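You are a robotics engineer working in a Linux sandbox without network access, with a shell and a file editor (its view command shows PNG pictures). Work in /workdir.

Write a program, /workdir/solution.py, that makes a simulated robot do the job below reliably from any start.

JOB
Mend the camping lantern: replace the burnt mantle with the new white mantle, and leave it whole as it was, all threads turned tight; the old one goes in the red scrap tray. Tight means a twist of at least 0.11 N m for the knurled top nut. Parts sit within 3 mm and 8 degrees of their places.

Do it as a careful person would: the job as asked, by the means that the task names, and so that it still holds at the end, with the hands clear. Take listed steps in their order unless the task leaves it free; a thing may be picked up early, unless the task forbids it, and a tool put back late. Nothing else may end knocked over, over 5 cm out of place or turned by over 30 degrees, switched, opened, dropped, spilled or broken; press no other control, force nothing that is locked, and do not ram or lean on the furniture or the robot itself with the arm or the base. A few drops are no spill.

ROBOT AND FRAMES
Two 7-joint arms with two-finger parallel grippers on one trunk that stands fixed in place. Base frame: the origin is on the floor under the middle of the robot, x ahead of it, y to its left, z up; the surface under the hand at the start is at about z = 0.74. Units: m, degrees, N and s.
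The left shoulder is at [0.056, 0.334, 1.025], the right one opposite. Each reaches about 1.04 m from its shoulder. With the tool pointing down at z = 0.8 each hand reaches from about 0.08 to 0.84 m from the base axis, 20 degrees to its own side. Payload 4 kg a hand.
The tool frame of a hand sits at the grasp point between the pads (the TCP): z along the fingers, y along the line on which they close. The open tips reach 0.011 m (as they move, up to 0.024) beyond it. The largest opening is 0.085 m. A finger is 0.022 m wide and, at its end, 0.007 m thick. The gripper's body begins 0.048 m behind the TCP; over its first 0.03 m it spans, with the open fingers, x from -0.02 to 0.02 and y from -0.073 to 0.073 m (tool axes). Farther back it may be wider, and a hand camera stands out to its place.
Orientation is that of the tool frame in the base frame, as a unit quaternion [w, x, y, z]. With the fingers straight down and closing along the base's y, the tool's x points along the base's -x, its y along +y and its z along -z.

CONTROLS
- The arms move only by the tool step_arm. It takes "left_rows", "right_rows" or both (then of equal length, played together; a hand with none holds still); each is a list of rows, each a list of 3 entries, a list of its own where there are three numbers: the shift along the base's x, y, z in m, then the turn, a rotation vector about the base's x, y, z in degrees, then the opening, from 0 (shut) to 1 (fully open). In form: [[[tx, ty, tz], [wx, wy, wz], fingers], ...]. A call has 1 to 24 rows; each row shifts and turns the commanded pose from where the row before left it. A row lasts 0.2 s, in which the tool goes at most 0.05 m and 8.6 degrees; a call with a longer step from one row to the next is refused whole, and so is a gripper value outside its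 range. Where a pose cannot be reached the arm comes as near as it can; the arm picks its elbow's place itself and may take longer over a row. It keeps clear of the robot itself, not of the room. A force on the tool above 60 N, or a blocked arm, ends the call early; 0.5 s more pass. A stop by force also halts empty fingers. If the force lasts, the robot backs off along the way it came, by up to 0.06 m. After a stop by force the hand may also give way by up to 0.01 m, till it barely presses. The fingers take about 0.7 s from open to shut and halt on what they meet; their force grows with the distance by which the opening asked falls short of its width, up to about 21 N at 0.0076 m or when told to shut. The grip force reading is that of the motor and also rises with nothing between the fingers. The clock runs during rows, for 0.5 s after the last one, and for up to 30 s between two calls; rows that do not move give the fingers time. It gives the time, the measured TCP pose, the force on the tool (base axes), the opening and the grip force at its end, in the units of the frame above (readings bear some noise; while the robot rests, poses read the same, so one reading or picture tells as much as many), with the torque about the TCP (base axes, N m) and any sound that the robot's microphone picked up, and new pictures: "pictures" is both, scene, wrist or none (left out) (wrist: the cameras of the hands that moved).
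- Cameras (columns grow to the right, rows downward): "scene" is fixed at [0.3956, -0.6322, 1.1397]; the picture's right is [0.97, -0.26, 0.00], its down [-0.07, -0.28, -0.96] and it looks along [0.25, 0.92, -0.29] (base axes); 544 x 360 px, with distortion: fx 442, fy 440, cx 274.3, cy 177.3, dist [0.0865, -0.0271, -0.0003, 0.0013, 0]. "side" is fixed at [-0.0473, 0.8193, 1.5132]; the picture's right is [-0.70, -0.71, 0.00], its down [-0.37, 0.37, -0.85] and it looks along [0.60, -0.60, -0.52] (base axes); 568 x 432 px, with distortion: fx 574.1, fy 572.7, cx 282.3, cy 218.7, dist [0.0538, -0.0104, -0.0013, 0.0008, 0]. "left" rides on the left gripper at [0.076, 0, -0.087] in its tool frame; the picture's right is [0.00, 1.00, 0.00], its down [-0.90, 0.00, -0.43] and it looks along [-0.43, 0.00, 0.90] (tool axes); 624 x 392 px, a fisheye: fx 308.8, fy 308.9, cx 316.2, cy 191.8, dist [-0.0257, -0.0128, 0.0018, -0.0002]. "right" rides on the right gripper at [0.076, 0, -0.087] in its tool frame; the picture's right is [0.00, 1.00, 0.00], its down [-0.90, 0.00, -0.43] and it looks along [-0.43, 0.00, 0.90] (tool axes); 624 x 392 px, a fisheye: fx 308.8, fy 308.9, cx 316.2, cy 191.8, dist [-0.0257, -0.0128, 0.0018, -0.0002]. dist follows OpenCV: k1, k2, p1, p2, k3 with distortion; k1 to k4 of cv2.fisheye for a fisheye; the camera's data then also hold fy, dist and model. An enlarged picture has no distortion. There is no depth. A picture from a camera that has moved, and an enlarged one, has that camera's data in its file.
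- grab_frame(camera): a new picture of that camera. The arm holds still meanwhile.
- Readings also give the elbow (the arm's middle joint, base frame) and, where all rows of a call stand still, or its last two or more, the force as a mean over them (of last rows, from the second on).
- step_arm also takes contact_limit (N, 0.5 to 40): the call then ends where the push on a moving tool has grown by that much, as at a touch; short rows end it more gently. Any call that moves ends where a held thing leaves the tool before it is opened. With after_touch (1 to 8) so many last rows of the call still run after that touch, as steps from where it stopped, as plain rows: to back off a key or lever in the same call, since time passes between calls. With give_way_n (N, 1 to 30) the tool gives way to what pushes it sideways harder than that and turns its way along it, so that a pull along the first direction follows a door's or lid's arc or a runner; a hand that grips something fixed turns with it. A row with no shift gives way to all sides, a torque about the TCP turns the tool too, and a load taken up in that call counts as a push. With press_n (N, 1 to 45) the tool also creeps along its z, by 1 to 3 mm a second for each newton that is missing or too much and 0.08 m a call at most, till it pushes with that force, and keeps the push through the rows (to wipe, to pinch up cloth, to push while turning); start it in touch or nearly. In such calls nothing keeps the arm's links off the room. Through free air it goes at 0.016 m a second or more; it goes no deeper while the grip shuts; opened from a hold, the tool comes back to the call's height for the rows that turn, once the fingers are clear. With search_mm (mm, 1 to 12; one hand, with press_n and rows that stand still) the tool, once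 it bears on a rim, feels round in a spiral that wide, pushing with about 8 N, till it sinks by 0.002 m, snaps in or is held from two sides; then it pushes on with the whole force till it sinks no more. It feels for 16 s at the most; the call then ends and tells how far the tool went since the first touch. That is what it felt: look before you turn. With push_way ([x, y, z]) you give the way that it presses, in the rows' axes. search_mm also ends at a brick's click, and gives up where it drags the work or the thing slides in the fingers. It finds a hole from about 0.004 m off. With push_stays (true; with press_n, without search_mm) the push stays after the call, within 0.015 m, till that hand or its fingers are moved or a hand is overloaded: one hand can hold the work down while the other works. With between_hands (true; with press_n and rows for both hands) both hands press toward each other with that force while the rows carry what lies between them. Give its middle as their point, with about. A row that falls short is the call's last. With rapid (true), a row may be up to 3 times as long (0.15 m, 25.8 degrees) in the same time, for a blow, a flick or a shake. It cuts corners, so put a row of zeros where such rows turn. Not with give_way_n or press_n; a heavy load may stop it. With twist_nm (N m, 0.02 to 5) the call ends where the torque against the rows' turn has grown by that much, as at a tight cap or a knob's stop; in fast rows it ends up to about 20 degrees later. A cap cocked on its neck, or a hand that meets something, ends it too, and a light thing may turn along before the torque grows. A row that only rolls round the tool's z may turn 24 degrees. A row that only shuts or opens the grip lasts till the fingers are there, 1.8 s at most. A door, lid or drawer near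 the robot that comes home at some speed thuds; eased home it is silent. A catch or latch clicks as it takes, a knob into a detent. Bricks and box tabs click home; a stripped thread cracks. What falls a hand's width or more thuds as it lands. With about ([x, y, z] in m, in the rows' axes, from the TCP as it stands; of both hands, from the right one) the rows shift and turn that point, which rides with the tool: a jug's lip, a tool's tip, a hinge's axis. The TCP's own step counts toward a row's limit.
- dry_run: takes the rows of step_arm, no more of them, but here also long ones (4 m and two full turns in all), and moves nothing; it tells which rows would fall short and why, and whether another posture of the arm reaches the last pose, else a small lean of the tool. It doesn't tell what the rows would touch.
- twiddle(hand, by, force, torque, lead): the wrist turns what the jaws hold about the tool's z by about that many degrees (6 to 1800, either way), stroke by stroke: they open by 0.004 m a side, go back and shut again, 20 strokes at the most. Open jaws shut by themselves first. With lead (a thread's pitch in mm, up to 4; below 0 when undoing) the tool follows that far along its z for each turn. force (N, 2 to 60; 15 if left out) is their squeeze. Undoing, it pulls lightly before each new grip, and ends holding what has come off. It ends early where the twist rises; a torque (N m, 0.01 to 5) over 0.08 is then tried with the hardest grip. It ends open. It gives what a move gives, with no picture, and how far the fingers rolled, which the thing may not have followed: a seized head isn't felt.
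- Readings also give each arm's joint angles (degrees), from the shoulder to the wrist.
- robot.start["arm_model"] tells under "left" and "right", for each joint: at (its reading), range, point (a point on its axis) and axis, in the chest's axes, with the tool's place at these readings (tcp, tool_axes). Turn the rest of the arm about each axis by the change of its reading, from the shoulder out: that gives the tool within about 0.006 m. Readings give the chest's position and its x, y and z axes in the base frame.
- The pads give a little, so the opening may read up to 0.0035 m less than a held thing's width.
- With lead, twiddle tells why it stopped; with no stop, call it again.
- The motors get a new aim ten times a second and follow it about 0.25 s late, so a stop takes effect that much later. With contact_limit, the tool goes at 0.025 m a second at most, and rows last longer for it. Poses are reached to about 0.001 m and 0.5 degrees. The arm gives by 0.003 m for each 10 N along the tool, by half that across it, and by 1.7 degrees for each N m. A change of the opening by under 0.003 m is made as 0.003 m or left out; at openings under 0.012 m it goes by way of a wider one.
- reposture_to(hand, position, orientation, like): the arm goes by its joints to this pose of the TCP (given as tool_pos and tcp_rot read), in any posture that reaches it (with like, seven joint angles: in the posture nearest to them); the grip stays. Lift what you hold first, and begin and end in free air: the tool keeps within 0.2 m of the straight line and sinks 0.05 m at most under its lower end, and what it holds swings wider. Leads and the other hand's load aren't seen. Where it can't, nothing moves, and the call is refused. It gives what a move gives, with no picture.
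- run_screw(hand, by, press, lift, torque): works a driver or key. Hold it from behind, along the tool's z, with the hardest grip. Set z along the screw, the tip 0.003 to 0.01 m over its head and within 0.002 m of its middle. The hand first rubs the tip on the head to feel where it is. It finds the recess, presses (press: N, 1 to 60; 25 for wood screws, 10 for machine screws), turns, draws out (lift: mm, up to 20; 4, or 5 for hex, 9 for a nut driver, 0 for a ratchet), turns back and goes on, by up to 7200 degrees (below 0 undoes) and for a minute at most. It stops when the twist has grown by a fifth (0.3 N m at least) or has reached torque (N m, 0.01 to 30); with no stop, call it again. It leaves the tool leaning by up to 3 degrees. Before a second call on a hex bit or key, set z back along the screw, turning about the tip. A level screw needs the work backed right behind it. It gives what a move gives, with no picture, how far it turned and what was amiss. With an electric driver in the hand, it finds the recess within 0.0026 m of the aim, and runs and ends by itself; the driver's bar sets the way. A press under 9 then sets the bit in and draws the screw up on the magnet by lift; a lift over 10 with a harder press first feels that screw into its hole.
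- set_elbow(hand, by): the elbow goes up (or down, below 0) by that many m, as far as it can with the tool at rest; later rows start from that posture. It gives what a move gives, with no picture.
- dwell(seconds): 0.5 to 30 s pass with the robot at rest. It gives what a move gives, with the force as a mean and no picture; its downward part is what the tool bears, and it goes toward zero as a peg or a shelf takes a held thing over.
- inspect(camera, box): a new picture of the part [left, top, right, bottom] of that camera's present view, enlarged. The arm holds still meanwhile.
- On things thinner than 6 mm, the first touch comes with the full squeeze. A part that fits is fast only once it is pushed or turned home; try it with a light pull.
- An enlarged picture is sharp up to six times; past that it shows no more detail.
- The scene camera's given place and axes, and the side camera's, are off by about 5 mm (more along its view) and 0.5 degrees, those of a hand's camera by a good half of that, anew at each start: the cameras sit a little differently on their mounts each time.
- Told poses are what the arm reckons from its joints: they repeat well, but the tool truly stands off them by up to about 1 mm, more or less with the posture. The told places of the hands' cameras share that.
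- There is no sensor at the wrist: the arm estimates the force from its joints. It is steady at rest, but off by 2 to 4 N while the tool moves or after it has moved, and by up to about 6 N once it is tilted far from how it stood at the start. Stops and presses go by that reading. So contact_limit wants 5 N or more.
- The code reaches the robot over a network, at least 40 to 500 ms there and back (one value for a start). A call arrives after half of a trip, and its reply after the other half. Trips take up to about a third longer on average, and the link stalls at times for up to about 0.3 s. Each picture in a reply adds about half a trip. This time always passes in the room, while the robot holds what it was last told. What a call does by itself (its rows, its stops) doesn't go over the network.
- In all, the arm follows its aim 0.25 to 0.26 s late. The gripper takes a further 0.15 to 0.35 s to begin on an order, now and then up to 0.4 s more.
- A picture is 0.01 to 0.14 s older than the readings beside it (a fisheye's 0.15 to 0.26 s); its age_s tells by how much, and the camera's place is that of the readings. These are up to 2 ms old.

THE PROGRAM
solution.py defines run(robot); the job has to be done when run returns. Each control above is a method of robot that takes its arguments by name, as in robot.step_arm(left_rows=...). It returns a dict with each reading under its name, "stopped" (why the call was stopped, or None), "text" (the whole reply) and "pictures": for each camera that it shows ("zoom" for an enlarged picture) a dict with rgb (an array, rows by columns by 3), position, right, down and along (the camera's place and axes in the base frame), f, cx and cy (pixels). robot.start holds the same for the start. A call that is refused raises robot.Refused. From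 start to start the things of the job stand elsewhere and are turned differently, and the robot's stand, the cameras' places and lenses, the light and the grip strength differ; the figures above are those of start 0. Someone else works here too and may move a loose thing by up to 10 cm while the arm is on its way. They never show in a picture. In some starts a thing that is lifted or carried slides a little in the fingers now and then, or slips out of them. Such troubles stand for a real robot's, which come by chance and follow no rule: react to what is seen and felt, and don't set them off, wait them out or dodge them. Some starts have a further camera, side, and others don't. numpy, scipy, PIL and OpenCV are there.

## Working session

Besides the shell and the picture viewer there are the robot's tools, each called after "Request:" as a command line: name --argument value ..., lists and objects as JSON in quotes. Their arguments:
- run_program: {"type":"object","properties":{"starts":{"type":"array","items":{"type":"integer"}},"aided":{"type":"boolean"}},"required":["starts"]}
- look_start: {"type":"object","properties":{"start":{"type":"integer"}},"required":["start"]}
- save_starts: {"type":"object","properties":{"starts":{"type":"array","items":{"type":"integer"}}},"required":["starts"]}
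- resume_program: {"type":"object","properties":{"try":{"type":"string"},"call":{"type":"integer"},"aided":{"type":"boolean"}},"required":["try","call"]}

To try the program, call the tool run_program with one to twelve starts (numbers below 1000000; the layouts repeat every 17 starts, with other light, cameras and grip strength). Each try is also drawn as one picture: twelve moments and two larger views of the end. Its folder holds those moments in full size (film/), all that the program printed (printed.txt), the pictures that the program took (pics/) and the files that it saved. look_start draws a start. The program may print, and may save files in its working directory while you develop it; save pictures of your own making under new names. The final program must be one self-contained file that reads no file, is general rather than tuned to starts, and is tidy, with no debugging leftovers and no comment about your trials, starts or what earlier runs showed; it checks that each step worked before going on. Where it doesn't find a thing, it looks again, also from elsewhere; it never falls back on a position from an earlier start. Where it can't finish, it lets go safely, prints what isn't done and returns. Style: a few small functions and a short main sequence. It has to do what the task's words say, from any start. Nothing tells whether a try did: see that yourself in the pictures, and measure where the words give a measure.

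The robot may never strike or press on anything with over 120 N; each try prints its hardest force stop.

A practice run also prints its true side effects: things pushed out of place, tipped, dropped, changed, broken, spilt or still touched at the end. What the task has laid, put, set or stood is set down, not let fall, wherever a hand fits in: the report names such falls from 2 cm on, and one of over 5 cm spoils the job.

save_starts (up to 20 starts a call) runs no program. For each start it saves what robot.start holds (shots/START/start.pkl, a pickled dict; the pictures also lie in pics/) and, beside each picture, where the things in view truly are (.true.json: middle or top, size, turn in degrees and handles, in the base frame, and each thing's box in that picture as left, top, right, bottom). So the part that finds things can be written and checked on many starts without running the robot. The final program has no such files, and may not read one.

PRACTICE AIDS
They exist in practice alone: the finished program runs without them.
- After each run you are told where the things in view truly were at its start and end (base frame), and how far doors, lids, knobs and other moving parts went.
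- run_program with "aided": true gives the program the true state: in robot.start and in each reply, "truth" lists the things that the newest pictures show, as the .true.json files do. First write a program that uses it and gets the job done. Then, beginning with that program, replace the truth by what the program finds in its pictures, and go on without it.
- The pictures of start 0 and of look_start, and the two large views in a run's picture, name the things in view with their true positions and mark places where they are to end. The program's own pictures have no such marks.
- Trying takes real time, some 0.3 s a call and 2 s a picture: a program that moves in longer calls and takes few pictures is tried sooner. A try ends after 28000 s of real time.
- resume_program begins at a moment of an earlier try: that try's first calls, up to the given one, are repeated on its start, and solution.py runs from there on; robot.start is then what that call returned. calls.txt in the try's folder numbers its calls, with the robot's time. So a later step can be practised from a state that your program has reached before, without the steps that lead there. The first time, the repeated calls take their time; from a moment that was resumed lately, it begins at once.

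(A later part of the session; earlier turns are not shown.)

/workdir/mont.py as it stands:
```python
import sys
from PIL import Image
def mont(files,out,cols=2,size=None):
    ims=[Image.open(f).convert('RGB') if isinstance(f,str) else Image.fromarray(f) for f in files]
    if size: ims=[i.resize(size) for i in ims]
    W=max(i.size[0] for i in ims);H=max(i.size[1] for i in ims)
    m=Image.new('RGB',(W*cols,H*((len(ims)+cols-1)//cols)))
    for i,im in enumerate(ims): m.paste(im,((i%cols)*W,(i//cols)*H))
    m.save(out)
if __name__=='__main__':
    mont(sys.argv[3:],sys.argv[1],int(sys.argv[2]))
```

Request:
run_program --starts '[0,1,5,6,9,12]' --aided true

```text
start 0: the program ran to its end; ended at 253 s after 173 calls; force stops 0; side effects: none; picture: runs/005_start0/film.png
truly, at the start (base frame, m): lantern base middle [0.604, 0.16, 0.818], turned -125.0 degrees; white mantle middle [0.527, -0.077, 0.758], turned 105.0 degrees; lantern globe middle [0.604, 0.16, 0.828], turned -125.0 degrees; heat shield middle [0.604, 0.16, 0.86], turned -125.0 degrees; lantern hood middle [0.604, 0.16, 0.876], turned -125.0 degrees; knurled top nut middle [0.604, 0.16, 0.897], turned -125.0 degrees; burnt mantle middle [0.604, 0.16, 0.824], turned -125.0 degrees; red scrap tray top [0.69, -0.07, 0.744], turned -90.0 degrees; red scrap tray middle [0.69, -0.07, 0.752], turned -90.0 degrees
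truly, at the end (base frame, m): lantern base middle [0.604, 0.16, 0.818], turned -117.0 degrees; white mantle middle [0.527, -0.077, 0.758], turned 105.0 degrees; lantern globe middle [0.611, 0.289, 0.768], turned -111.0 degrees; heat shield middle [0.611, 0.03, 0.75], turned -115.0 degrees; lantern hood middle [0.501, 0.229, 0.752], turned -112.0 degrees; knurled top nut middle [0.5, 0.089, 0.748], turned -21.0 degrees; burnt mantle middle [0.392, 0.159, 0.758], turned -112.0 degrees; red scrap tray top [0.69, -0.07, 0.744], turned -90.0 degrees; red scrap tray middle [0.69, -0.07, 0.752], turned -90.0 degrees; lantern leaflet middle [0.9, 0.19, 0.873], turned -77.0 degrees
 [ 0.3  0.2 -0.2] F [1.3, -1.3, -3.0] M [0.06, 0.29, -0.07] w 0.0547 gf 21.1 stop None
   T lantern base [0.604, 0.16, 0.818] -117.0 0 [0.74, 0.895]
   T lantern globe [0.605, 0.159, 0.934] -112.0 0 [0.906, 0.962]
   T lantern globe [0.605, 0.159, 0.933] -111.0 1 [0.905, 0.962]
over t 204.5 p [0.6105 0.2903 0.9616] rv [-0.2 -0.2  0.2] F [1.5, -2.1, -1.6] M [0.28, 0.26, 0.01] w 0.0547 gf 20.3 stop None
pre t 206.2 p [0.6095 0.2901 0.804 ] rv [-0.3 -0.2  0.2] F [1.8, -1.4, -2.9] M [0.14, 0.38, -0.15] w 0.0547 gf 20.7 stop None
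   T lantern globe [0.61, 0.289, 0.776] -111.0 1 [0.748, 0.804]
down t 208.9 p [0.6102 0.29   0.7967] rv [-0.3 -0.2  0.2] F [0.6, -1.8, -1.2] M [0.13, 0.23, 0.04] w 0.0547 gf 20.4 stop stopped in row 7 (left hand): the force on the tool changed by as much as was asked; the commanded pose now lies on the row's line, as far along as the tool got
   T lantern globe [0.611, 0.289, 0.768] -111.0 0 [0.74, 0.796]
burnt grip t 220.6 p [0.604  0.1608 0.8547] rv [ 0.   0.3 -0.1] F [1.4, -1.6, -1.3] M [0.24, 0.29, 0.13] w 0.0233 gf 21.0 stop None
   T lantern base [0.604, 0.16, 0.818] -117.0 0 [0.74, 0.895]
   T burnt mantle [0.605, 0.16, 0.824] -111.0 0 [0.806, 0.842]
burnt lifted t 224.3 p [0.604  0.1614 0.9551] rv [ 0.   0.3 -0.1] F [1.4, -1.0, -0.9] M [0.11, 0.25, 0.02] w 0.0233 gf 20.9 stop None
   T lantern base [0.604, 0.16, 0.818] -117.0 0 [0.74, 0.895]
   T burnt mantle [0.605, 0.161, 0.924] -111.0 0 [0.906, 0.942]
   T burnt mantle [0.605, 0.161, 0.924] -111.0 0 [0.906, 0.942]
over t 228.3 p [0.3905 0.1597 0.9545] rv [-0.2  0.  -0.1] F [1.4, 0.3, -2.0] M [-0.07, 0.17, 0.06] w 0.0233 gf 20.9 stop None
pre t 230.0 p [0.3902 0.1605 0.7958] rv [-0.2 -0.1 -0.1] F [0.9, -2.9, -2.1] M [0.34, 0.21, 0.05] w 0.0233 gf 20.9 stop None
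   T burnt mantle [0.392, 0.16, 0.766] -111.0 0 [0.748, 0.784]
down t 232.6 p [0.3903 0.1596 0.7883] rv [-0.2 -0.1 -0.1] F [1.6, -2.9, -3.3] M [0.31, 0.36, -0.01] w 0.0233 gf 20.9 stop stopped in row 7 (left hand): the force on the tool changed by as much as was asked; the commanded pose now lies on the row's line, as far along as the tool got
   T burnt mantle [0.392, 0.159, 0.758] -112.0 0 [0.74, 0.776]
white t 247.9 p [ 0.5421 -0.0209  0.9126] rv [ 0.  -0.1 -1.1] F [2.2, -1.5, -1.2] M [0.1, 0.44, -0.07] w 0.0 gf 16.0 stop None
white t 248.8 p [ 0.54   -0.0234  0.9095] rv [-0.1 -0.2 -1.6] F [0.5, -0.6, -2.3] M [-0.03, 0.2, -0.06] w 0.0 gf 16.6 stop None
   T white mantle [0.527, -0.077, 0.758] 105.0 0 [0.74, 0.776]

start 1: the program ran to its end; ended at 269 s after 173 calls; force stops 0; side effects: none; picture: runs/005_start1/film.png
truly, at the start (base frame, m): lantern base middle [0.673, 0.126, 0.818], turned -72.0 degrees; white mantle middle [0.46, 0.133, 0.758], turned 68.0 degrees; lantern globe middle [0.673, 0.126, 0.828], turned -72.0 degrees; heat shield middle [0.673, 0.126, 0.86], turned -72.0 degrees; lantern hood middle [0.673, 0.126, 0.876], turned -72.0 degrees; knurled top nut middle [0.673, 0.126, 0.897], turned -72.0 degrees; burnt mantle middle [0.673, 0.126, 0.824], turned -72.0 degrees; red scrap tray top [0.664, -0.098, 0.744], turned -80.0 degrees; red scrap tray middle [0.664, -0.098, 0.752], turned -80.0 degrees
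truly, at the end (base frame, m): lantern base middle [0.674, 0.126, 0.818], turned -68.0 degrees; white mantle middle [0.459, 0.133, 0.758], turned 67.0 degrees; lantern globe middle [0.46, 0.0, 0.768], turned -68.0 degrees; heat shield middle [0.61, 0.34, 0.75], turned -67.0 degrees; lantern hood middle [0.58, 0.04, 0.752], turned -68.0 degrees; knurled top nut middle [0.58, 0.21, 0.748], turned 33.0 degrees; burnt mantle middle [0.471, 0.27, 0.758], turned -67.0 degrees; red scrap tray top [0.664, -0.098, 0.744], turned -80.0 degrees; red scrap tray middle [0.664, -0.098, 0.752], turned -80.0 degrees
62 0.9618] rv [-0.1  0.   0.1] F [0.4, 0.4, -0.5] M [0.05, 0.14, -0.06] w 0.0548 gf 21.9 stop None
   T lantern base [0.674, 0.126, 0.818] -68.0 0 [0.74, 0.895]
   T lantern globe [0.674, 0.126, 0.934] -68.0 0 [0.906, 0.962]
   T lantern globe [0.674, 0.126, 0.933] -68.0 0 [0.905, 0.961]
over t 213.8 p [ 0.4603 -0.0003  0.9624] rv [ 0.3 -0.2 -0.2] F [0.9, 0.8, 0.1] M [-0.09, 0.03, -0.03] w 0.0548 gf 21.3 stop None
pre t 215.5 p [0.4598 0.0008 0.8038] rv [ 0.3 -0.2 -0.2] F [-0.3, 0.4, 0.2] M [-0.02, -0.11, -0.17] w 0.0548 gf 21.5 stop None
   T lantern globe [0.459, 0.001, 0.776] -68.0 0 [0.748, 0.804]
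down t 218.1 p [0.4601 0.0003 0.7965] rv [ 0.3 -0.2 -0.2] F [0.4, 1.2, 1.3] M [-0.07, 0.08, -0.11] w 0.0548 gf 21.9 stop stopped in row 6 (left hand): the force on the tool changed by as much as was asked; the commanded pose now lies on the row's line, as far along as the tool got
   T lantern globe [0.46, 0.0, 0.768] -68.0 0 [0.74, 0.796]
burnt grip t 230.8 p [0.6746 0.1259 0.8546] rv [-0.3  0.3 -0.2] F [-1.5, -0.4, 0.7] M [0.16, -0.19, -0.03] w 0.0227 gf 21.5 stop None
   T lantern base [0.674, 0.126, 0.818] -68.0 0 [0.74, 0.895]
   T burnt mantle [0.674, 0.126, 0.824] -68.0 0 [0.806, 0.842]
burnt lifted t 234.5 p [0.6742 0.1262 0.9547] rv [-0.3  0.3 -0.2] F [0.9, 0.2, -1.0] M [-0.14, 0.1, -0.06] w 0.0227 gf 21.8 stop None
   T lantern base [0.674, 0.126, 0.818] -68.0 0 [0.74, 0.895]
   T burnt mantle [0.673, 0.126, 0.924] -68.0 0 [0.906, 0.942]
   T burnt mantle [0.673, 0.126, 0.924] -67.0 1 [0.906, 0.942]
over t 238.9 p [0.4692 0.2703 0.9548] rv [0.3 0.  0.3] F [0.6, -0.1, 0.4] M [-0.04, 0.19, -0.1] w 0.0227 gf 21.8 stop None
pre t 240.7 p [0.4706 0.2697 0.7964] rv [ 0.2 -0.1  0.3] F [-0.3, 1.0, 1.0] M [-0.27, -0.19, 0.01] w 0.0227 gf 21.9 stop None
   T burnt mantle [0.47, 0.27, 0.766] -68.0 1 [0.748, 0.784]
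down t 243.4 p [0.4708 0.2696 0.7889] rv [ 0.2 -0.1  0.3] F [0.8, 1.1, 1.5] M [-0.19, 0.04, -0.08] w 0.0227 gf 22.2 stop stopped in row 7 (left hand): the force on the tool changed by as much as was asked; the commanded pose now lies on the row's line, as far along as the tool got
   T burnt mantle [0.471, 0.27, 0.758] -67.0 0 [0.74, 0.776]
white t 260.3 p [0.4602 0.1331 0.788 ] rv [ 0.2  0.1 -0.2] F [0.3, 0.6, 0.2] M [-0.05, 0.02, -0.1] w 0.0227 gf 21.9 stop None
white t 262.6 p [0.4601 0.1334 0.8507] rv [ 0.2  0.1 -0.2] F [0.5, 0.7, -0.5] M [-0.08, 0.06, -0.19] w 0.0227 gf 21.5 stop None
   T white mantle [0.46, 0.133, 0.821] 67.0 0 [0.803, 0.839]

start 5: the program ran to its end; ended at 231 s after 173 calls; force stops 0; side effects: none; picture: runs/005_start5/film.png
truly, at the start (base frame, m): lantern base middle [0.567, 0.235, 0.818], turned -174.0 degrees; white mantle middle [0.694, 0.196, 0.758], turned -49.0 degrees; lantern globe middle [0.567, 0.235, 0.828], turned -174.0 degrees; heat shield middle [0.567, 0.235, 0.86], turned -174.0 degrees; lantern hood middle [0.567, 0.235, 0.876], turned -174.0 degrees; knurled top nut middle [0.567, 0.235, 0.897], turned -174.0 degrees; burnt mantle middle [0.567, 0.235, 0.824], turned -174.0 degrees; red scrap tray top [0.65, -0.02, 0.744], turned -8.0 degrees; red scrap tray middle [0.65, -0.02, 0.752], turned -8.0 degrees
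truly, at the end (base frame, m): lantern base middle [0.567, 0.234, 0.818], turned -173.0 degrees; white mantle middle [0.747, 0.234, 0.758], turned -39.0 degrees; lantern globe middle [0.57, 0.36, 0.768], turned -173.0 degrees; heat shield middle [0.46, 0.3, 0.75], turned -173.0 degrees; lantern hood middle [0.461, 0.169, 0.752], turned -173.0 degrees; knurled top nut middle [0.57, 0.11, 0.748], turned -69.0 degrees; burnt mantle middle [0.351, 0.23, 0.758], turned -173.0 degrees; red scrap tray top [0.65, -0.02, 0.744], turned -8.0 degrees; lantern leaflet middle [0.882, 0.33, 0.873], turned -94.0 degrees; red scrap tray middle [0.65, -0.02, 0.752], turned -8.0 degrees
72 0.234  0.962 ] rv [-0.1 -0.2  0. ] F [1.6, 0.1, -0.8] M [-0.13, 0.28, -0.16] w 0.0553 gf 35.4 stop None
   T lantern base [0.567, 0.234, 0.818] -173.0 0 [0.74, 0.895]
   T lantern globe [0.567, 0.234, 0.934] -173.0 0 [0.906, 0.962]
   T lantern globe [0.567, 0.234, 0.934] -173.0 1 [0.905, 0.962]
over t 186.2 p [0.5703 0.3598 0.9622] rv [0.1 0.2 0. ] F [1.2, -0.4, -0.3] M [-0.05, 0.22, -0.07] w 0.0553 gf 35.2 stop None
pre t 187.8 p [0.5698 0.3607 0.8033] rv [0.1 0.2 0. ] F [1.3, 0.0, -0.8] M [-0.08, 0.3, 0.01] w 0.0553 gf 36.1 stop None
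   T lantern globe [0.569, 0.361, 0.776] -173.0 0 [0.747, 0.804]
down t 189.9 p [0.5702 0.3597 0.796 ] rv [0.1 0.2 0. ] F [0.6, 1.0, 0.7] M [-0.2, 0.25, 0.01] w 0.0553 gf 35.1 stop stopped in row 7 (left hand): the force on the tool changed by as much as was asked; the commanded pose now lies on the row's line, as far along as the tool got
   T lantern globe [0.57, 0.36, 0.768] -173.0 0 [0.74, 0.796]
burnt grip t 199.7 p [0.5667 0.2349 0.8546] rv [-0.3  0.   0. ] F [0.8, -0.1, 1.0] M [0.0, 0.21, 0.01] w 0.0245 gf 35.6 stop None
   T lantern base [0.567, 0.234, 0.818] -173.0 0 [0.74, 0.895]
   T burnt mantle [0.567, 0.235, 0.824] -173.0 0 [0.806, 0.842]
burnt lifted t 202.9 p [0.5666 0.2349 0.9546] rv [-0.3  0.   0. ] F [0.2, -0.4, 1.2] M [-0.18, 0.09, -0.2] w 0.0245 gf 36.0 stop None
   T lantern base [0.567, 0.234, 0.818] -173.0 0 [0.74, 0.895]
   T burnt mantle [0.567, 0.235, 0.924] -173.0 0 [0.906, 0.942]
   T burnt mantle [0.567, 0.235, 0.924] -173.0 1 [0.906, 0.942]
over t 206.2 p [0.3498 0.2301 0.9543] rv [0.2 0.  0. ] F [0.2, -0.5, 0.5] M [-0.01, 0.11, -0.15] w 0.0245 gf 36.2 stop None
pre t 207.7 p [0.3498 0.2304 0.7964] rv [ 0.1 -0.1  0.1] F [0.5, -0.5, 1.0] M [-0.06, 0.1, 0.06] w 0.0245 gf 36.1 stop None
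   T burnt mantle [0.35, 0.231, 0.766] -173.0 0 [0.747, 0.784]
down t 209.8 p [0.3504 0.2294 0.7887] rv [ 0.2 -0.1  0. ] F [0.7, -0.7, 2.1] M [-0.1, 0.15, -0.07] w 0.0245 gf 35.8 stop stopped in row 7 (left hand): the force on the tool changed by as much as was asked; the commanded pose now lies on the row's line, as far along as the tool got
   T burnt mantle [0.351, 0.23, 0.758] -173.0 0 [0.74, 0.776]
white t 223.0 p [0.7479 0.2337 0.7876] rv [ 0.2 -0.1  0. ] F [-0.1, -1.1, 1.2] M [0.0, 0.01, -0.03] w 0.0248 gf 35.9 stop None
white t 225.2 p [0.7484 0.2341 0.8498] rv [0.2 0.  0. ] F [0.9, -1.1, 0.4] M [0.05, 0.18, -0.14] w 0.0248 gf 36.2 stop None
   T white mantle [0.748, 0.234, 0.82] -40.0 0 [0.802, 0.838]

start 6: the program ran to its end; ended at 293 s after 183 calls; force stops 0; side effects: none; picture: runs/005_start6/film.png
truly, at the start (base frame, m): lantern base middle [0.565, 0.18, 0.818], turned -163.0 degrees; white mantle middle [0.602, 0.077, 0.758], turned 37.0 degrees; lantern globe middle [0.565, 0.18, 0.828], turned -163.0 degrees; heat shield middle [0.565, 0.18, 0.86], turned -163.0 degrees; lantern hood middle [0.565, 0.18, 0.876], turned -163.0 degrees; knurled top nut middle [0.565, 0.18, 0.897], turned -163.0 degrees; burnt mantle middle [0.565, 0.18, 0.824], turned -163.0 degrees; red scrap tray top [0.646, -0.035, 0.744], turned -30.0 degrees
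truly, at the end (base frame, m): lantern base middle [0.563, 0.183, 0.818], turned 8.0 degrees; white mantle middle [0.603, 0.076, 0.758], turned 35.0 degrees; lantern globe middle [0.494, 0.359, 0.768], turned 7.0 degrees; heat shield middle [0.471, 0.09, 0.75], turned 8.0 degrees; lantern hood middle [0.45, 0.229, 0.752], turned 8.0 degrees; knurled top nut middle [0.6, 0.299, 0.748], turned 17.0 degrees; burnt mantle middle [0.35, 0.149, 0.758], turned 7.0 degrees; red scrap tray top [0.646, -0.035, 0.744], turned -30.0 degrees; red scrap tray middle [0.646, -0.035, 0.752], turned -30.0 degrees; lantern leaflet middle [0.865, 0.296, 0.873], turned -89.0 degrees
obe lifted t 237.6 p [0.5621 0.1822 0.9616] rv [-0.2  0.2 -0.2] F [-0.1, 0.6, -3.8] M [0.07, -0.11, -0.05] w 0.0553 gf 32.9 stop None
   T lantern base [0.563, 0.183, 0.818] 8.0 0 [0.74, 0.895]
   T lantern globe [0.564, 0.181, 0.933] 7.0 0 [0.905, 0.961]
   T lantern globe [0.565, 0.182, 0.933] 7.0 0 [0.905, 0.962]
over t 241.3 p [0.4893 0.3597 0.9615] rv [ 0.2 -0.3  0.2] F [0.9, -0.9, -0.5] M [0.13, 0.2, -0.02] w 0.0553 gf 33.5 stop None
pre t 242.9 p [0.4908 0.3602 0.8042] rv [ 0.2 -0.3  0.3] F [0.3, -0.2, -2.7] M [0.09, 0.07, 0.1] w 0.0553 gf 33.3 stop None
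   T lantern globe [0.494, 0.359, 0.776] 7.0 1 [0.748, 0.804]
down t 245.7 p [0.4909 0.3602 0.7968] rv [ 0.2 -0.2  0.2] F [0.0, 1.1, -1.2] M [-0.01, 0.04, 0.04] w 0.0553 gf 33.4 stop stopped in row 8 (left hand): the force on the tool changed by as much as was asked; the commanded pose now lies on the row's line, as far along as the tool got
   T lantern globe [0.494, 0.359, 0.768] 7.0 0 [0.74, 0.796]
burnt grip t 257.4 p [0.5632 0.1831 0.8543] rv [ 0.   0.  -0.2] F [0.2, 0.2, -1.8] M [0.11, -0.11, 0.05] w 0.0245 gf 34.0 stop None
   T lantern base [0.563, 0.183, 0.818] 8.0 0 [0.74, 0.895]
   T burnt mantle [0.564, 0.182, 0.824] 6.0 0 [0.806, 0.842]
burnt lifted t 260.9 p [0.5639 0.1831 0.956 ] rv [-0.1  0.  -0.2] F [2.3, 0.7, -3.3] M [-0.02, 0.2, -0.01] w 0.0245 gf 33.2 stop None
   T lantern base [0.563, 0.183, 0.818] 8.0 0 [0.74, 0.895]
   T burnt mantle [0.564, 0.182, 0.926] 6.0 0 [0.908, 0.944]
   T burnt mantle [0.564, 0.182, 0.925] 7.0 0 [0.907, 0.943]
over t 264.8 p [0.3497 0.1498 0.9553] rv [0.1 0.2 0.3] F [1.0, 0.4, -0.8] M [-0.04, 0.18, 0.04] w 0.0245 gf 34.0 stop None
pre t 266.4 p [0.3501 0.1512 0.7962] rv [0.1 0.2 0.3] F [1.4, -0.6, -1.3] M [0.23, 0.24, -0.03] w 0.0245 gf 33.6 stop None
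   T burnt mantle [0.35, 0.15, 0.766] 7.0 0 [0.748, 0.784]
down t 268.8 p [0.3501 0.1498 0.7888] rv [0.1 0.2 0.3] F [0.2, -0.8, 0.0] M [0.27, 0.09, 0.06] w 0.0245 gf 33.4 stop stopped in row 6 (left hand): the force on the tool changed by as much as was asked; the commanded pose now lies on the row's line, as far along as the tool got
   T burnt mantle [0.35, 0.149, 0.758] 7.0 0 [0.74, 0.776]
white t 284.3 p [0.6014 0.0765 0.7883] rv [ 0.1 -0.1 -0.2] F [0.9, -0.2, -0.1] M [0.12, 0.19, 0.09] w 0.0245 gf 33.4 stop None
white t 286.6 p [0.6019 0.0772 0.8493] rv [ 0.1 -0.1 -0.1] F [0.8, 2.5, -0.1] M [-0.25, 0.0, -0.01] w 0.0245 gf 33.3 stop None
   T white mantle [0.603, 0.076, 0.819] 36.0 0 [0.801, 0.837]

start 9: the program ran to its end; ended at 317 s after 173 calls; force stops 0; side effects: none; picture: runs/005_start9/film.png
truly, at the start (base frame, m): lantern base middle [0.528, 0.104, 0.818], turned -77.0 degrees; white mantle middle [0.719, 0.187, 0.758], turned -91.0 degrees; lantern globe middle [0.528, 0.104, 0.828], turned -77.0 degrees; heat shield middle [0.528, 0.104, 0.86], turned -77.0 degrees; lantern hood middle [0.528, 0.104, 0.876], turned -77.0 degrees; knurled top nut middle [0.528, 0.104, 0.897], turned -77.0 degrees; burnt mantle middle [0.528, 0.104, 0.824], turned -77.0 degrees; red scrap tray top [0.675, -0.079, 0.744], turned -144.0 degrees; red scrap tray middle [0.675, -0.079, 0.752], turned -144.0 degrees
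truly, at the end (base frame, m): lantern base middle [0.528, 0.103, 0.818], turned -70.0 degrees; white mantle middle [0.719, 0.187, 0.758], turned -91.0 degrees; lantern globe middle [0.61, 0.25, 0.768], turned -70.0 degrees; heat shield middle [0.481, 0.22, 0.75], turned -68.0 degrees; lantern hood middle [0.41, 0.06, 0.752], turned -68.0 degrees; knurled top nut middle [0.51, -0.02, 0.748], turned 30.0 degrees; burnt mantle middle [0.36, 0.18, 0.758], turned -67.0 degrees; red scrap tray top [0.675, -0.079, 0.744], turned -144.0 degrees; lantern leaflet middle [0.891, 0.246, 0.873], turned -99.0 degrees; red scrap tray middle [0.675, -0.079, 0.752], turned -144.0 degrees
3 0.9612] rv [ 0.  -0.1  0.1] F [0.4, -0.5, -0.4] M [0.21, -0.12, -0.28] w 0.0549 gf 43.5 stop None
   T lantern base [0.528, 0.103, 0.818] -70.0 0 [0.74, 0.895]
   T lantern globe [0.528, 0.104, 0.932] -70.0 0 [0.904, 0.96]
   T lantern globe [0.528, 0.104, 0.932] -70.0 0 [0.904, 0.96]
over t 245.2 p [0.6099 0.2496 0.9625] rv [ 0.  -0.2  0.1] F [-0.9, 0.1, -0.5] M [-0.02, -0.41, -0.12] w 0.0549 gf 44.2 stop None
pre t 247.1 p [0.6106 0.2499 0.8032] rv [ 0.  -0.1  0.1] F [-0.9, 0.8, 0.1] M [-0.13, -0.25, 0.05] w 0.0549 gf 43.1 stop None
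   T lantern globe [0.61, 0.25, 0.774] -70.0 0 [0.746, 0.802]
down t 250.8 p [0.61   0.2499 0.7974] rv [ 0.  -0.1  0.1] F [-0.4, 0.0, 0.7] M [0.09, -0.24, 0.07] w 0.0549 gf 43.3 stop stopped in row 6 (left hand): the force on the tool changed by as much as was asked; the commanded pose now lies on the row's line, as far along as the tool got
   T lantern globe [0.61, 0.25, 0.768] -70.0 0 [0.74, 0.796]
burnt grip t 267.2 p [0.5285 0.1034 0.8543] rv [ 0.1  0.3 -0.1] F [0.1, -0.1, 2.1] M [0.09, -0.18, -0.16] w 0.0227 gf 43.8 stop None
   T lantern base [0.528, 0.103, 0.818] -70.0 0 [0.74, 0.895]
   T burnt mantle [0.528, 0.103, 0.824] -67.0 0 [0.806, 0.842]
burnt lifted t 271.9 p [0.5286 0.1037 0.9559] rv [ 0.2  0.3 -0.1] F [-0.2, 0.4, -0.3] M [0.07, -0.18, -0.19] w 0.0227 gf 43.7 stop None
   T lantern base [0.528, 0.103, 0.818] -70.0 0 [0.74, 0.895]
   T burnt mantle [0.528, 0.104, 0.926] -67.0 0 [0.907, 0.944]
   T burnt mantle [0.528, 0.104, 0.926] -67.0 1 [0.907, 0.944]
over t 277.6 p [0.3595 0.1798 0.9544] rv [ 0.   0.  -0.1] F [-0.8, 0.2, 0.3] M [0.11, -0.21, -0.1] w 0.0227 gf 43.9 stop None
pre t 279.6 p [0.3604 0.1805 0.7961] rv [-0.1 -0.1 -0.1] F [0.6, 0.8, 0.1] M [-0.11, 0.01, -0.1] w 0.0227 gf 43.7 stop None
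   T burnt mantle [0.361, 0.181, 0.767] -67.0 1 [0.748, 0.785]
down t 283.5 p [0.3599 0.1801 0.788 ] rv [-0.1 -0.1 -0.1] F [0.3, 1.1, 0.7] M [-0.16, 0.0, -0.12] w 0.0227 gf 44.0 stop stopped in row 8 (left hand): the force on the tool changed by as much as was asked; the commanded pose now lies on the row's line, as far along as the tool got
   T burnt mantle [0.36, 0.18, 0.758] -67.0 0 [0.74, 0.776]
white t 306.7 p [0.719  0.187  0.7888] rv [ 0.  -0.1  0. ] F [0.6, 1.5, 0.6] M [-0.31, -0.16, -0.16] w 0.0248 gf 43.9 stop None
white t 309.2 p [0.7192 0.1874 0.8493] rv [ 0.1 -0.1  0. ] F [-0.8, 0.4, 1.3] M [0.09, -0.18, -0.1] w 0.0248 gf 43.3 stop None
   T white mantle [0.719, 0.187, 0.818] -91.0 0 [0.8, 0.836]

start 12: the program ran to its end; ended at 275 s after 174 calls; force stops 0; side effects: none; picture: runs/005_start12/film.png
truly, at the start (base frame, m): lantern base middle [0.661, 0.112, 0.818], turned -61.0 degrees; white mantle middle [0.642, -0.013, 0.758], turned 109.0 degrees; lantern globe middle [0.661, 0.112, 0.828], turned -61.0 degrees; heat shield middle [0.661, 0.112, 0.86], turned -61.0 degrees; lantern hood middle [0.661, 0.112, 0.876], turned -61.0 degrees; knurled top nut middle [0.661, 0.112, 0.897], turned -61.0 degrees; burnt mantle middle [0.661, 0.112, 0.824], turned -61.0 degrees; red scrap tray top [0.707, -0.103, 0.744], turned -9.0 degrees
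truly, at the end (base frame, m): lantern base middle [0.661, 0.112, 0.818], turned -60.0 degrees; white mantle middle [0.642, -0.013, 0.758], turned 109.0 degrees; lantern globe middle [0.449, 0.17, 0.768], turned -61.0 degrees; heat shield middle [0.518, -0.051, 0.75], turned -71.0 degrees; lantern hood middle [0.58, 0.21, 0.752], turned -69.0 degrees; knurled top nut middle [0.54, 0.08, 0.748], turned 32.0 degrees; burnt mantle middle [0.611, 0.339, 0.758], turned -68.0 degrees; red scrap tray top [0.707, -0.103, 0.744], turned -9.0 degrees; red scrap tray middle [0.707, -0.103, 0.752], turned -9.0 degrees; lantern leaflet middle [0.955, 0.209, 0.873], turned -97.0 degrees
.8 p [0.6611 0.1118 0.9614] rv [ 0.   0.3 -0.1] F [-0.1, 3.1, 0.6] M [-0.47, 0.0, -0.04] w 0.0556 gf 19.6 stop None
   T lantern base [0.661, 0.112, 0.818] -60.0 0 [0.74, 0.895]
   T lantern globe [0.661, 0.112, 0.933] -61.0 0 [0.905, 0.961]
   T lantern globe [0.661, 0.112, 0.934] -61.0 0 [0.906, 0.962]
over t 221.4 p [0.4506 0.1694 0.9614] rv [ 0.2 -0.2 -0.1] F [0.5, 1.8, 1.7] M [-0.24, 0.03, 0.03] w 0.0556 gf 20.0 stop None
pre t 223.1 p [0.4505 0.1706 0.8038] rv [ 0.2 -0.3 -0.1] F [-0.1, -0.3, 1.1] M [-0.01, 0.07, 0.06] w 0.0556 gf 19.8 stop None
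   T lantern globe [0.45, 0.171, 0.776] -61.0 1 [0.747, 0.804]
down t 226.1 p [0.4497 0.17   0.7959] rv [ 0.2 -0.2 -0.1] F [2.4, 0.1, 3.5] M [0.0, 0.43, 0.11] w 0.0556 gf 20.1 stop stopped in row 7 (left hand): the force on the tool changed by as much as was asked; the commanded pose now lies on the row's line, as far along as the tool got
   T lantern globe [0.449, 0.17, 0.768] -61.0 0 [0.74, 0.796]
burnt grip t 238.9 p [0.6614 0.1119 0.8545] rv [-0.1  0.  -0.1] F [-1.9, 1.8, 2.1] M [-0.31, -0.29, 0.12] w 0.024 gf 20.2 stop None
   T lantern base [0.661, 0.112, 0.818] -60.0 0 [0.74, 0.895]
   T burnt mantle [0.661, 0.112, 0.824] -61.0 0 [0.806, 0.842]
burnt lifted t 242.8 p [0.6612 0.112  0.9546] rv [-0.1  0.  -0.1] F [-0.5, 0.3, 1.3] M [-0.12, -0.09, -0.12] w 0.0228 gf 19.7 stop None
   T lantern base [0.661, 0.112, 0.818] -60.0 0 [0.74, 0.895]
   T burnt mantle [0.661, 0.112, 0.924] -67.0 1 [0.906, 0.942]
   T burnt mantle [0.661, 0.112, 0.924] -67.0 1 [0.906, 0.942]
over t 247.4 p [0.6102 0.3403 0.9552] rv [0. 0. 0.] F [0.9, 0.1, 1.3] M [0.02, 0.09, 0.0] w 0.0228 gf 19.6 stop None
pre t 249.1 p [0.6099 0.3395 0.7956] rv [-0.1  0.  -0.1] F [-0.7, 1.9, 1.4] M [-0.36, -0.11, -0.02] w 0.0228 gf 19.9 stop None
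   T burnt mantle [0.61, 0.339, 0.765] -67.0 1 [0.747, 0.784]
down t 252.0 p [0.6103 0.3399 0.7891] rv [-0.1  0.  -0.1] F [1.4, 0.8, 3.4] M [-0.12, 0.15, 0.11] w 0.0228 gf 19.3 stop stopped in row 6 (left hand): the force on the tool changed by as much as was asked; the commanded pose now lies on the row's line, as far along as the tool got
   T burnt mantle [0.611, 0.339, 0.758] -68.0 0 [0.74, 0.776]
white t 268.6 p [0.652  0.0672 0.9207] rv [ 0.   0.  -1.1] F [1.8, 1.0, 0.7] M [-0.15, 0.27, 0.02] w 0.0 gf 16.5 stop None
white t 269.6 p [0.6501 0.0625 0.9159] rv [ 0.5 -0.3 -1.5] F [0.6, 0.6, 0.9] M [-0.16, 0.11, 0.12] w 0.0 gf 16.3 stop None
   T white mantle [0.642, -0.013, 0.758] 109.0 0 [0.74, 0.776]
```

```bash
cd /workdir/runs; for s in 0 1 5 6 9 12; do echo == $s; grep -E "LOST|left the|rolled|^(nut|hood|shield) (grip|lifted)" 005_start$s/printed.txt | sed -E 's/ F \[.*\] w/ w/; s/rv \[[^]]*\]//' | cut -c1-150; done; grep -E "^(st|bk|at|   T (knurl|lantern base))" 005_start6/printed.txt | head -16 | cut -c1-150;  tail -32 005_start0/calls.txt | head -20 | tr '\n' ';'
```

```text
== 0
['time: 130.8', 'fingers rolled: -490.0', 'strokes: 3', 'stopped: it has come off its thread and is still held']
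nut lifted t 132.1 p [0.6048 0.1611 0.9452]  w 0.0216 gf 21.1 stop None
hood grip t 152.2 p [0.604  0.1597 0.9029]  w 0.0295 gf 21.2 stop None
hood lifted t 154.7 p [0.6043 0.1598 0.9448]  w 0.0295 gf 20.5 stop None
shield grip t 173.9 p [0.6043 0.1599 0.8847]  w 0.0168 gf 20.6 stop None
shield lifted t 176.7 p [0.6042 0.1604 0.9455]  w 0.0168 gf 20.1 stop None
== 1
['time: 136.9', 'fingers rolled: -490.0', 'strokes: 3', 'stopped: it has come off its thread and is still held']
nut lifted t 138.2 p [0.6739 0.1255 0.9443]  w 0.0215 gf 21.8 stop None
hood grip t 159.5 p [0.674  0.1268 0.9026]  w 0.0295 gf 22.2 stop None
hood lifted t 161.9 p [0.6741 0.1261 0.9457]  w 0.0295 gf 21.9 stop None
shield grip t 182.1 p [0.6738 0.1261 0.8848]  w 0.0168 gf 22.0 stop None
shield lifted t 185.0 p [0.6736 0.1262 0.9453]  w 0.0168 gf 21.6 stop None
== 5
['time: 123.1', 'fingers rolled: -490.0', 'strokes: 3', 'stopped: it has come off its thread and is still held']
nut lifted t 124.2 p [0.5661 0.2349 0.9453]  w 0.0216 gf 35.9 stop None
hood grip t 142.9 p [0.567  0.2333 0.9022]  w 0.0317 gf 35.7 stop None
hood lifted t 144.9 p [0.567  0.2342 0.9457]  w 0.0317 gf 35.9 stop None
shield grip t 161.1 p [0.5674 0.2337 0.8842]  w 0.0176 gf 35.7 stop None
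shield lifted t 163.5 p [0.5674 0.2336 0.9459]  w 0.0176 gf 36.0 stop None
== 6
['time: 161.6', 'fingers rolled: -670.0', 'strokes: 7']
nut lifted t 163.0 p [0.5653 0.1812 0.9452]  w 0.0 gf 26.0 stop None
nut grip t 169.3 p [0.5658 0.1816 0.9202]  w 0.0213 gf 33.4 stop None
nut lifted t 171.3 p [0.5662 0.1812 0.9455]  w 0.0213 gf 33.4 stop None
hood grip t 190.6 p [0.5634 0.1836 0.9018]  w 0.0315 gf 34.0 stop None
hood lifted t 193.0 p [0.5632 0.1841 0.9447]  w 0.0315 gf 34.3 stop None
shield grip t 212.1 p [0.5628 0.1835 0.8847]  w 0.0175 gf 33.9 stop None
shield lifted t 214.8 p [0.5627 0.1829 0.945 ]  w 0.0175 gf 34.0 stop None
== 9
['time: 142.3', 'fingers rolled: -490.0', 'strokes: 3', 'stopped: it has come off its thread and is still held']
nut lifted t 143.8 p [0.5278 0.103  0.9455]  w 0.0216 gf 43.9 stop None
hood grip t 172.1 p [0.5277 0.1028 0.9031]  w 0.0296 gf 43.7 stop None
hood lifted t 175.6 p [0.528  0.1028 0.9448]  w 0.0296 gf 43.8 stop None
shield grip t 202.9 p [0.5278 0.1029 0.8842]  w 0.0168 gf 43.8 stop None
shield lifted t 206.9 p [0.5283 0.1033 0.9457]  w 0.0168 gf 43.5 stop None
== 12
['time: 137.1', 'fingers rolled: -490.0', 'strokes: 3', 'stopped: it has come off its thread and is still held']
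nut lifted t 138.4 p [0.6613 0.112  0.9449]  w 0.0216 gf 19.7 stop None
hood grip t 160.5 p [0.6606 0.1113 0.9025]  w 0.0295 gf 19.1 stop None
hood lifted t 163.1 p [0.6604 0.1116 0.9453]  w 0.0295 gf 20.4 stop None
shield grip t 184.1 p [0.6613 0.1129 0.8845]  w 0.0168 gf 20.0 stop None
shield lifted t 187.1 p [0.6615 0.113  0.9451]  w 0.0168 gf 20.0 stop None
at t 22.7 p [0.5642 0.1799 0.9148] rv [0.2 0.  0.1] F [1.5, -2.2, -0.3] M [0.3, 0.18, 0.0] w 0.0325 gf 0.1 stop None
st t 29.1 p [0.5642 0.1795 0.9166] rv [  0.1  -0.1 -71.6] F [-1.1, 1.0, -1.5] M [0.39, 0.33, 0.09] w 0.0213 gf 33.9 stop None
bk t 35.4 p [0.5647 0.1799 0.9172] rv [ 0.   0.1 -0.1] F [0.6, -0.2, -1.6] M [0.17, 0.04, -0.04] w 0.032 gf 0.0 stop None
st t 41.7 p [0.5665 0.1774 0.9187] rv [  0.1  -0.6 -71.8] F [1.0, -2.4, -0.2] M [0.07, -0.11, -0.02] w 0.0215 gf 33.9 stop None
bk t 47.9 p [0.5647 0.1798 0.9177] rv [-0.1  0.1 -0.1] F [-0.2, 0.2, -2.3] M [0.09, -0.05, 0.03] w 0.0325 gf 0.1 stop None
st t 54.2 p [0.5648 0.1819 0.9197] rv [  0.2  -0.1 -71.9] F [-0.4, 4.3, -0.8] M [0.1, 0.1, 0.06] w 0.0215 gf 33.1 stop None
bk t 60.6 p [0.5647 0.1801 0.919 ] rv [ 0.3 -0.1  0. ] F [0.4, -0.1, -0.1] M [0.13, -0.04, 0.01] w 0.0315 gf 0.0 stop None
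st t 67.0 p [0.5652 0.1794 0.9207] rv [  0.5   0.2 -71.9] F [1.3, 2.3, -1.3] M [0.2, 0.42, -0.05] w 0.0215 gf 33.6 stop None
bk t 73.3 p [0.5651 0.1797 0.9204] rv [-0.1 -0.1 -0.3] F [0.9, -0.3, -1.1] M [0.11, 0.25, -0.01] w 0.032 gf 0.1 stop None
st t 79.5 p [0.5656 0.1769 0.922 ] rv [  0.1  -0.4 -71.9] F [1.0, -4.2, -1.0] M [0.36, -0.01, 0.06] w 0.022 gf 34.2 stop None
bk t 86.0 p [0.5657 0.1801 0.9215] rv [-0.1  0.   0.1] F [0.1, -1.7, -2.0] M [0.25, -0.05, 0.1] w 0.032 gf 0.1 stop None
st t 92.5 p [0.5651 0.1818 0.9229] rv [  0.6  -0.1 -72. ] F [2.4, 2.5, 2.0] M [0.22, 0.17, -0.04] w 0.0215 gf 33.6 stop None
bk t 98.5 p [0.5649 0.1799 0.9224] rv [ 0.  -0.1  0.1] F [-0.7, 0.0, -2.1] M [0.12, -0.15, 0.01] w 0.0325 gf 0.1 stop None
   T lantern base [0.566, 0.181, 0.818] -123.0 0 [0.74, 0.895]
   T knurled top nut [0.566, 0.181, 0.902] 119.0 0 [0.894, 0.91]
   T lantern base [0.566, 0.181, 0.818] 6.0 0 [0.74, 0.895]
142 225.8 s grab_frame;143 226.1 s inspect;144 228.3 s step_arm;145 230.0 s step_arm;146 230.2 s grab_frame;147 230.4 s inspect;148 232.6 s step_arm;149 234.2 s step_arm;150 235.5 s step_arm;151 235.7 s grab_frame;152 235.9 s inspect;153 236.2 s inspect;154 237.8 s step_arm;155 239.9 s step_arm;156 240.1 s grab_frame;157 240.3 s inspect;158 240.7 s grab_frame;159 240.9 s inspect;160 241.2 s inspect;161 241.5 s inspect;
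```

```bash
cd /workdir; cat > showrec.py <<'E'
import pickle,sys
from mont import mont
rec=pickle.load(open(sys.argv[1]+'/rec.pkl','rb'))
cam=sys.argv[2]; tags=sys.argv[4:]
ims=[r['pic']['rgb'] for r in rec if (r['cam']=='scene')==(cam=='scene') and r['tag'] in tags]
mont(ims,'v/a.png',int(sys.argv[3]),size=None if cam=='scene' else (420,420))
E
python3 showrec.py runs/005_start1 scene 3 nut_lifted shield_lifted globe_on globe_lifted burnt_on burnt_lifted bare bare2 hood_table shield_table globe_table burnt_table; cp v/a.png v/b.png; python3 showrec.py runs/005_start1 hand 4 nut_held nut_table hood_on hood_held shield_held shield_table globe_on globe_held globe_held2 globe_table burnt_on burnt_held bare bare_tip white_table white_held
```

```text
(no output)
```

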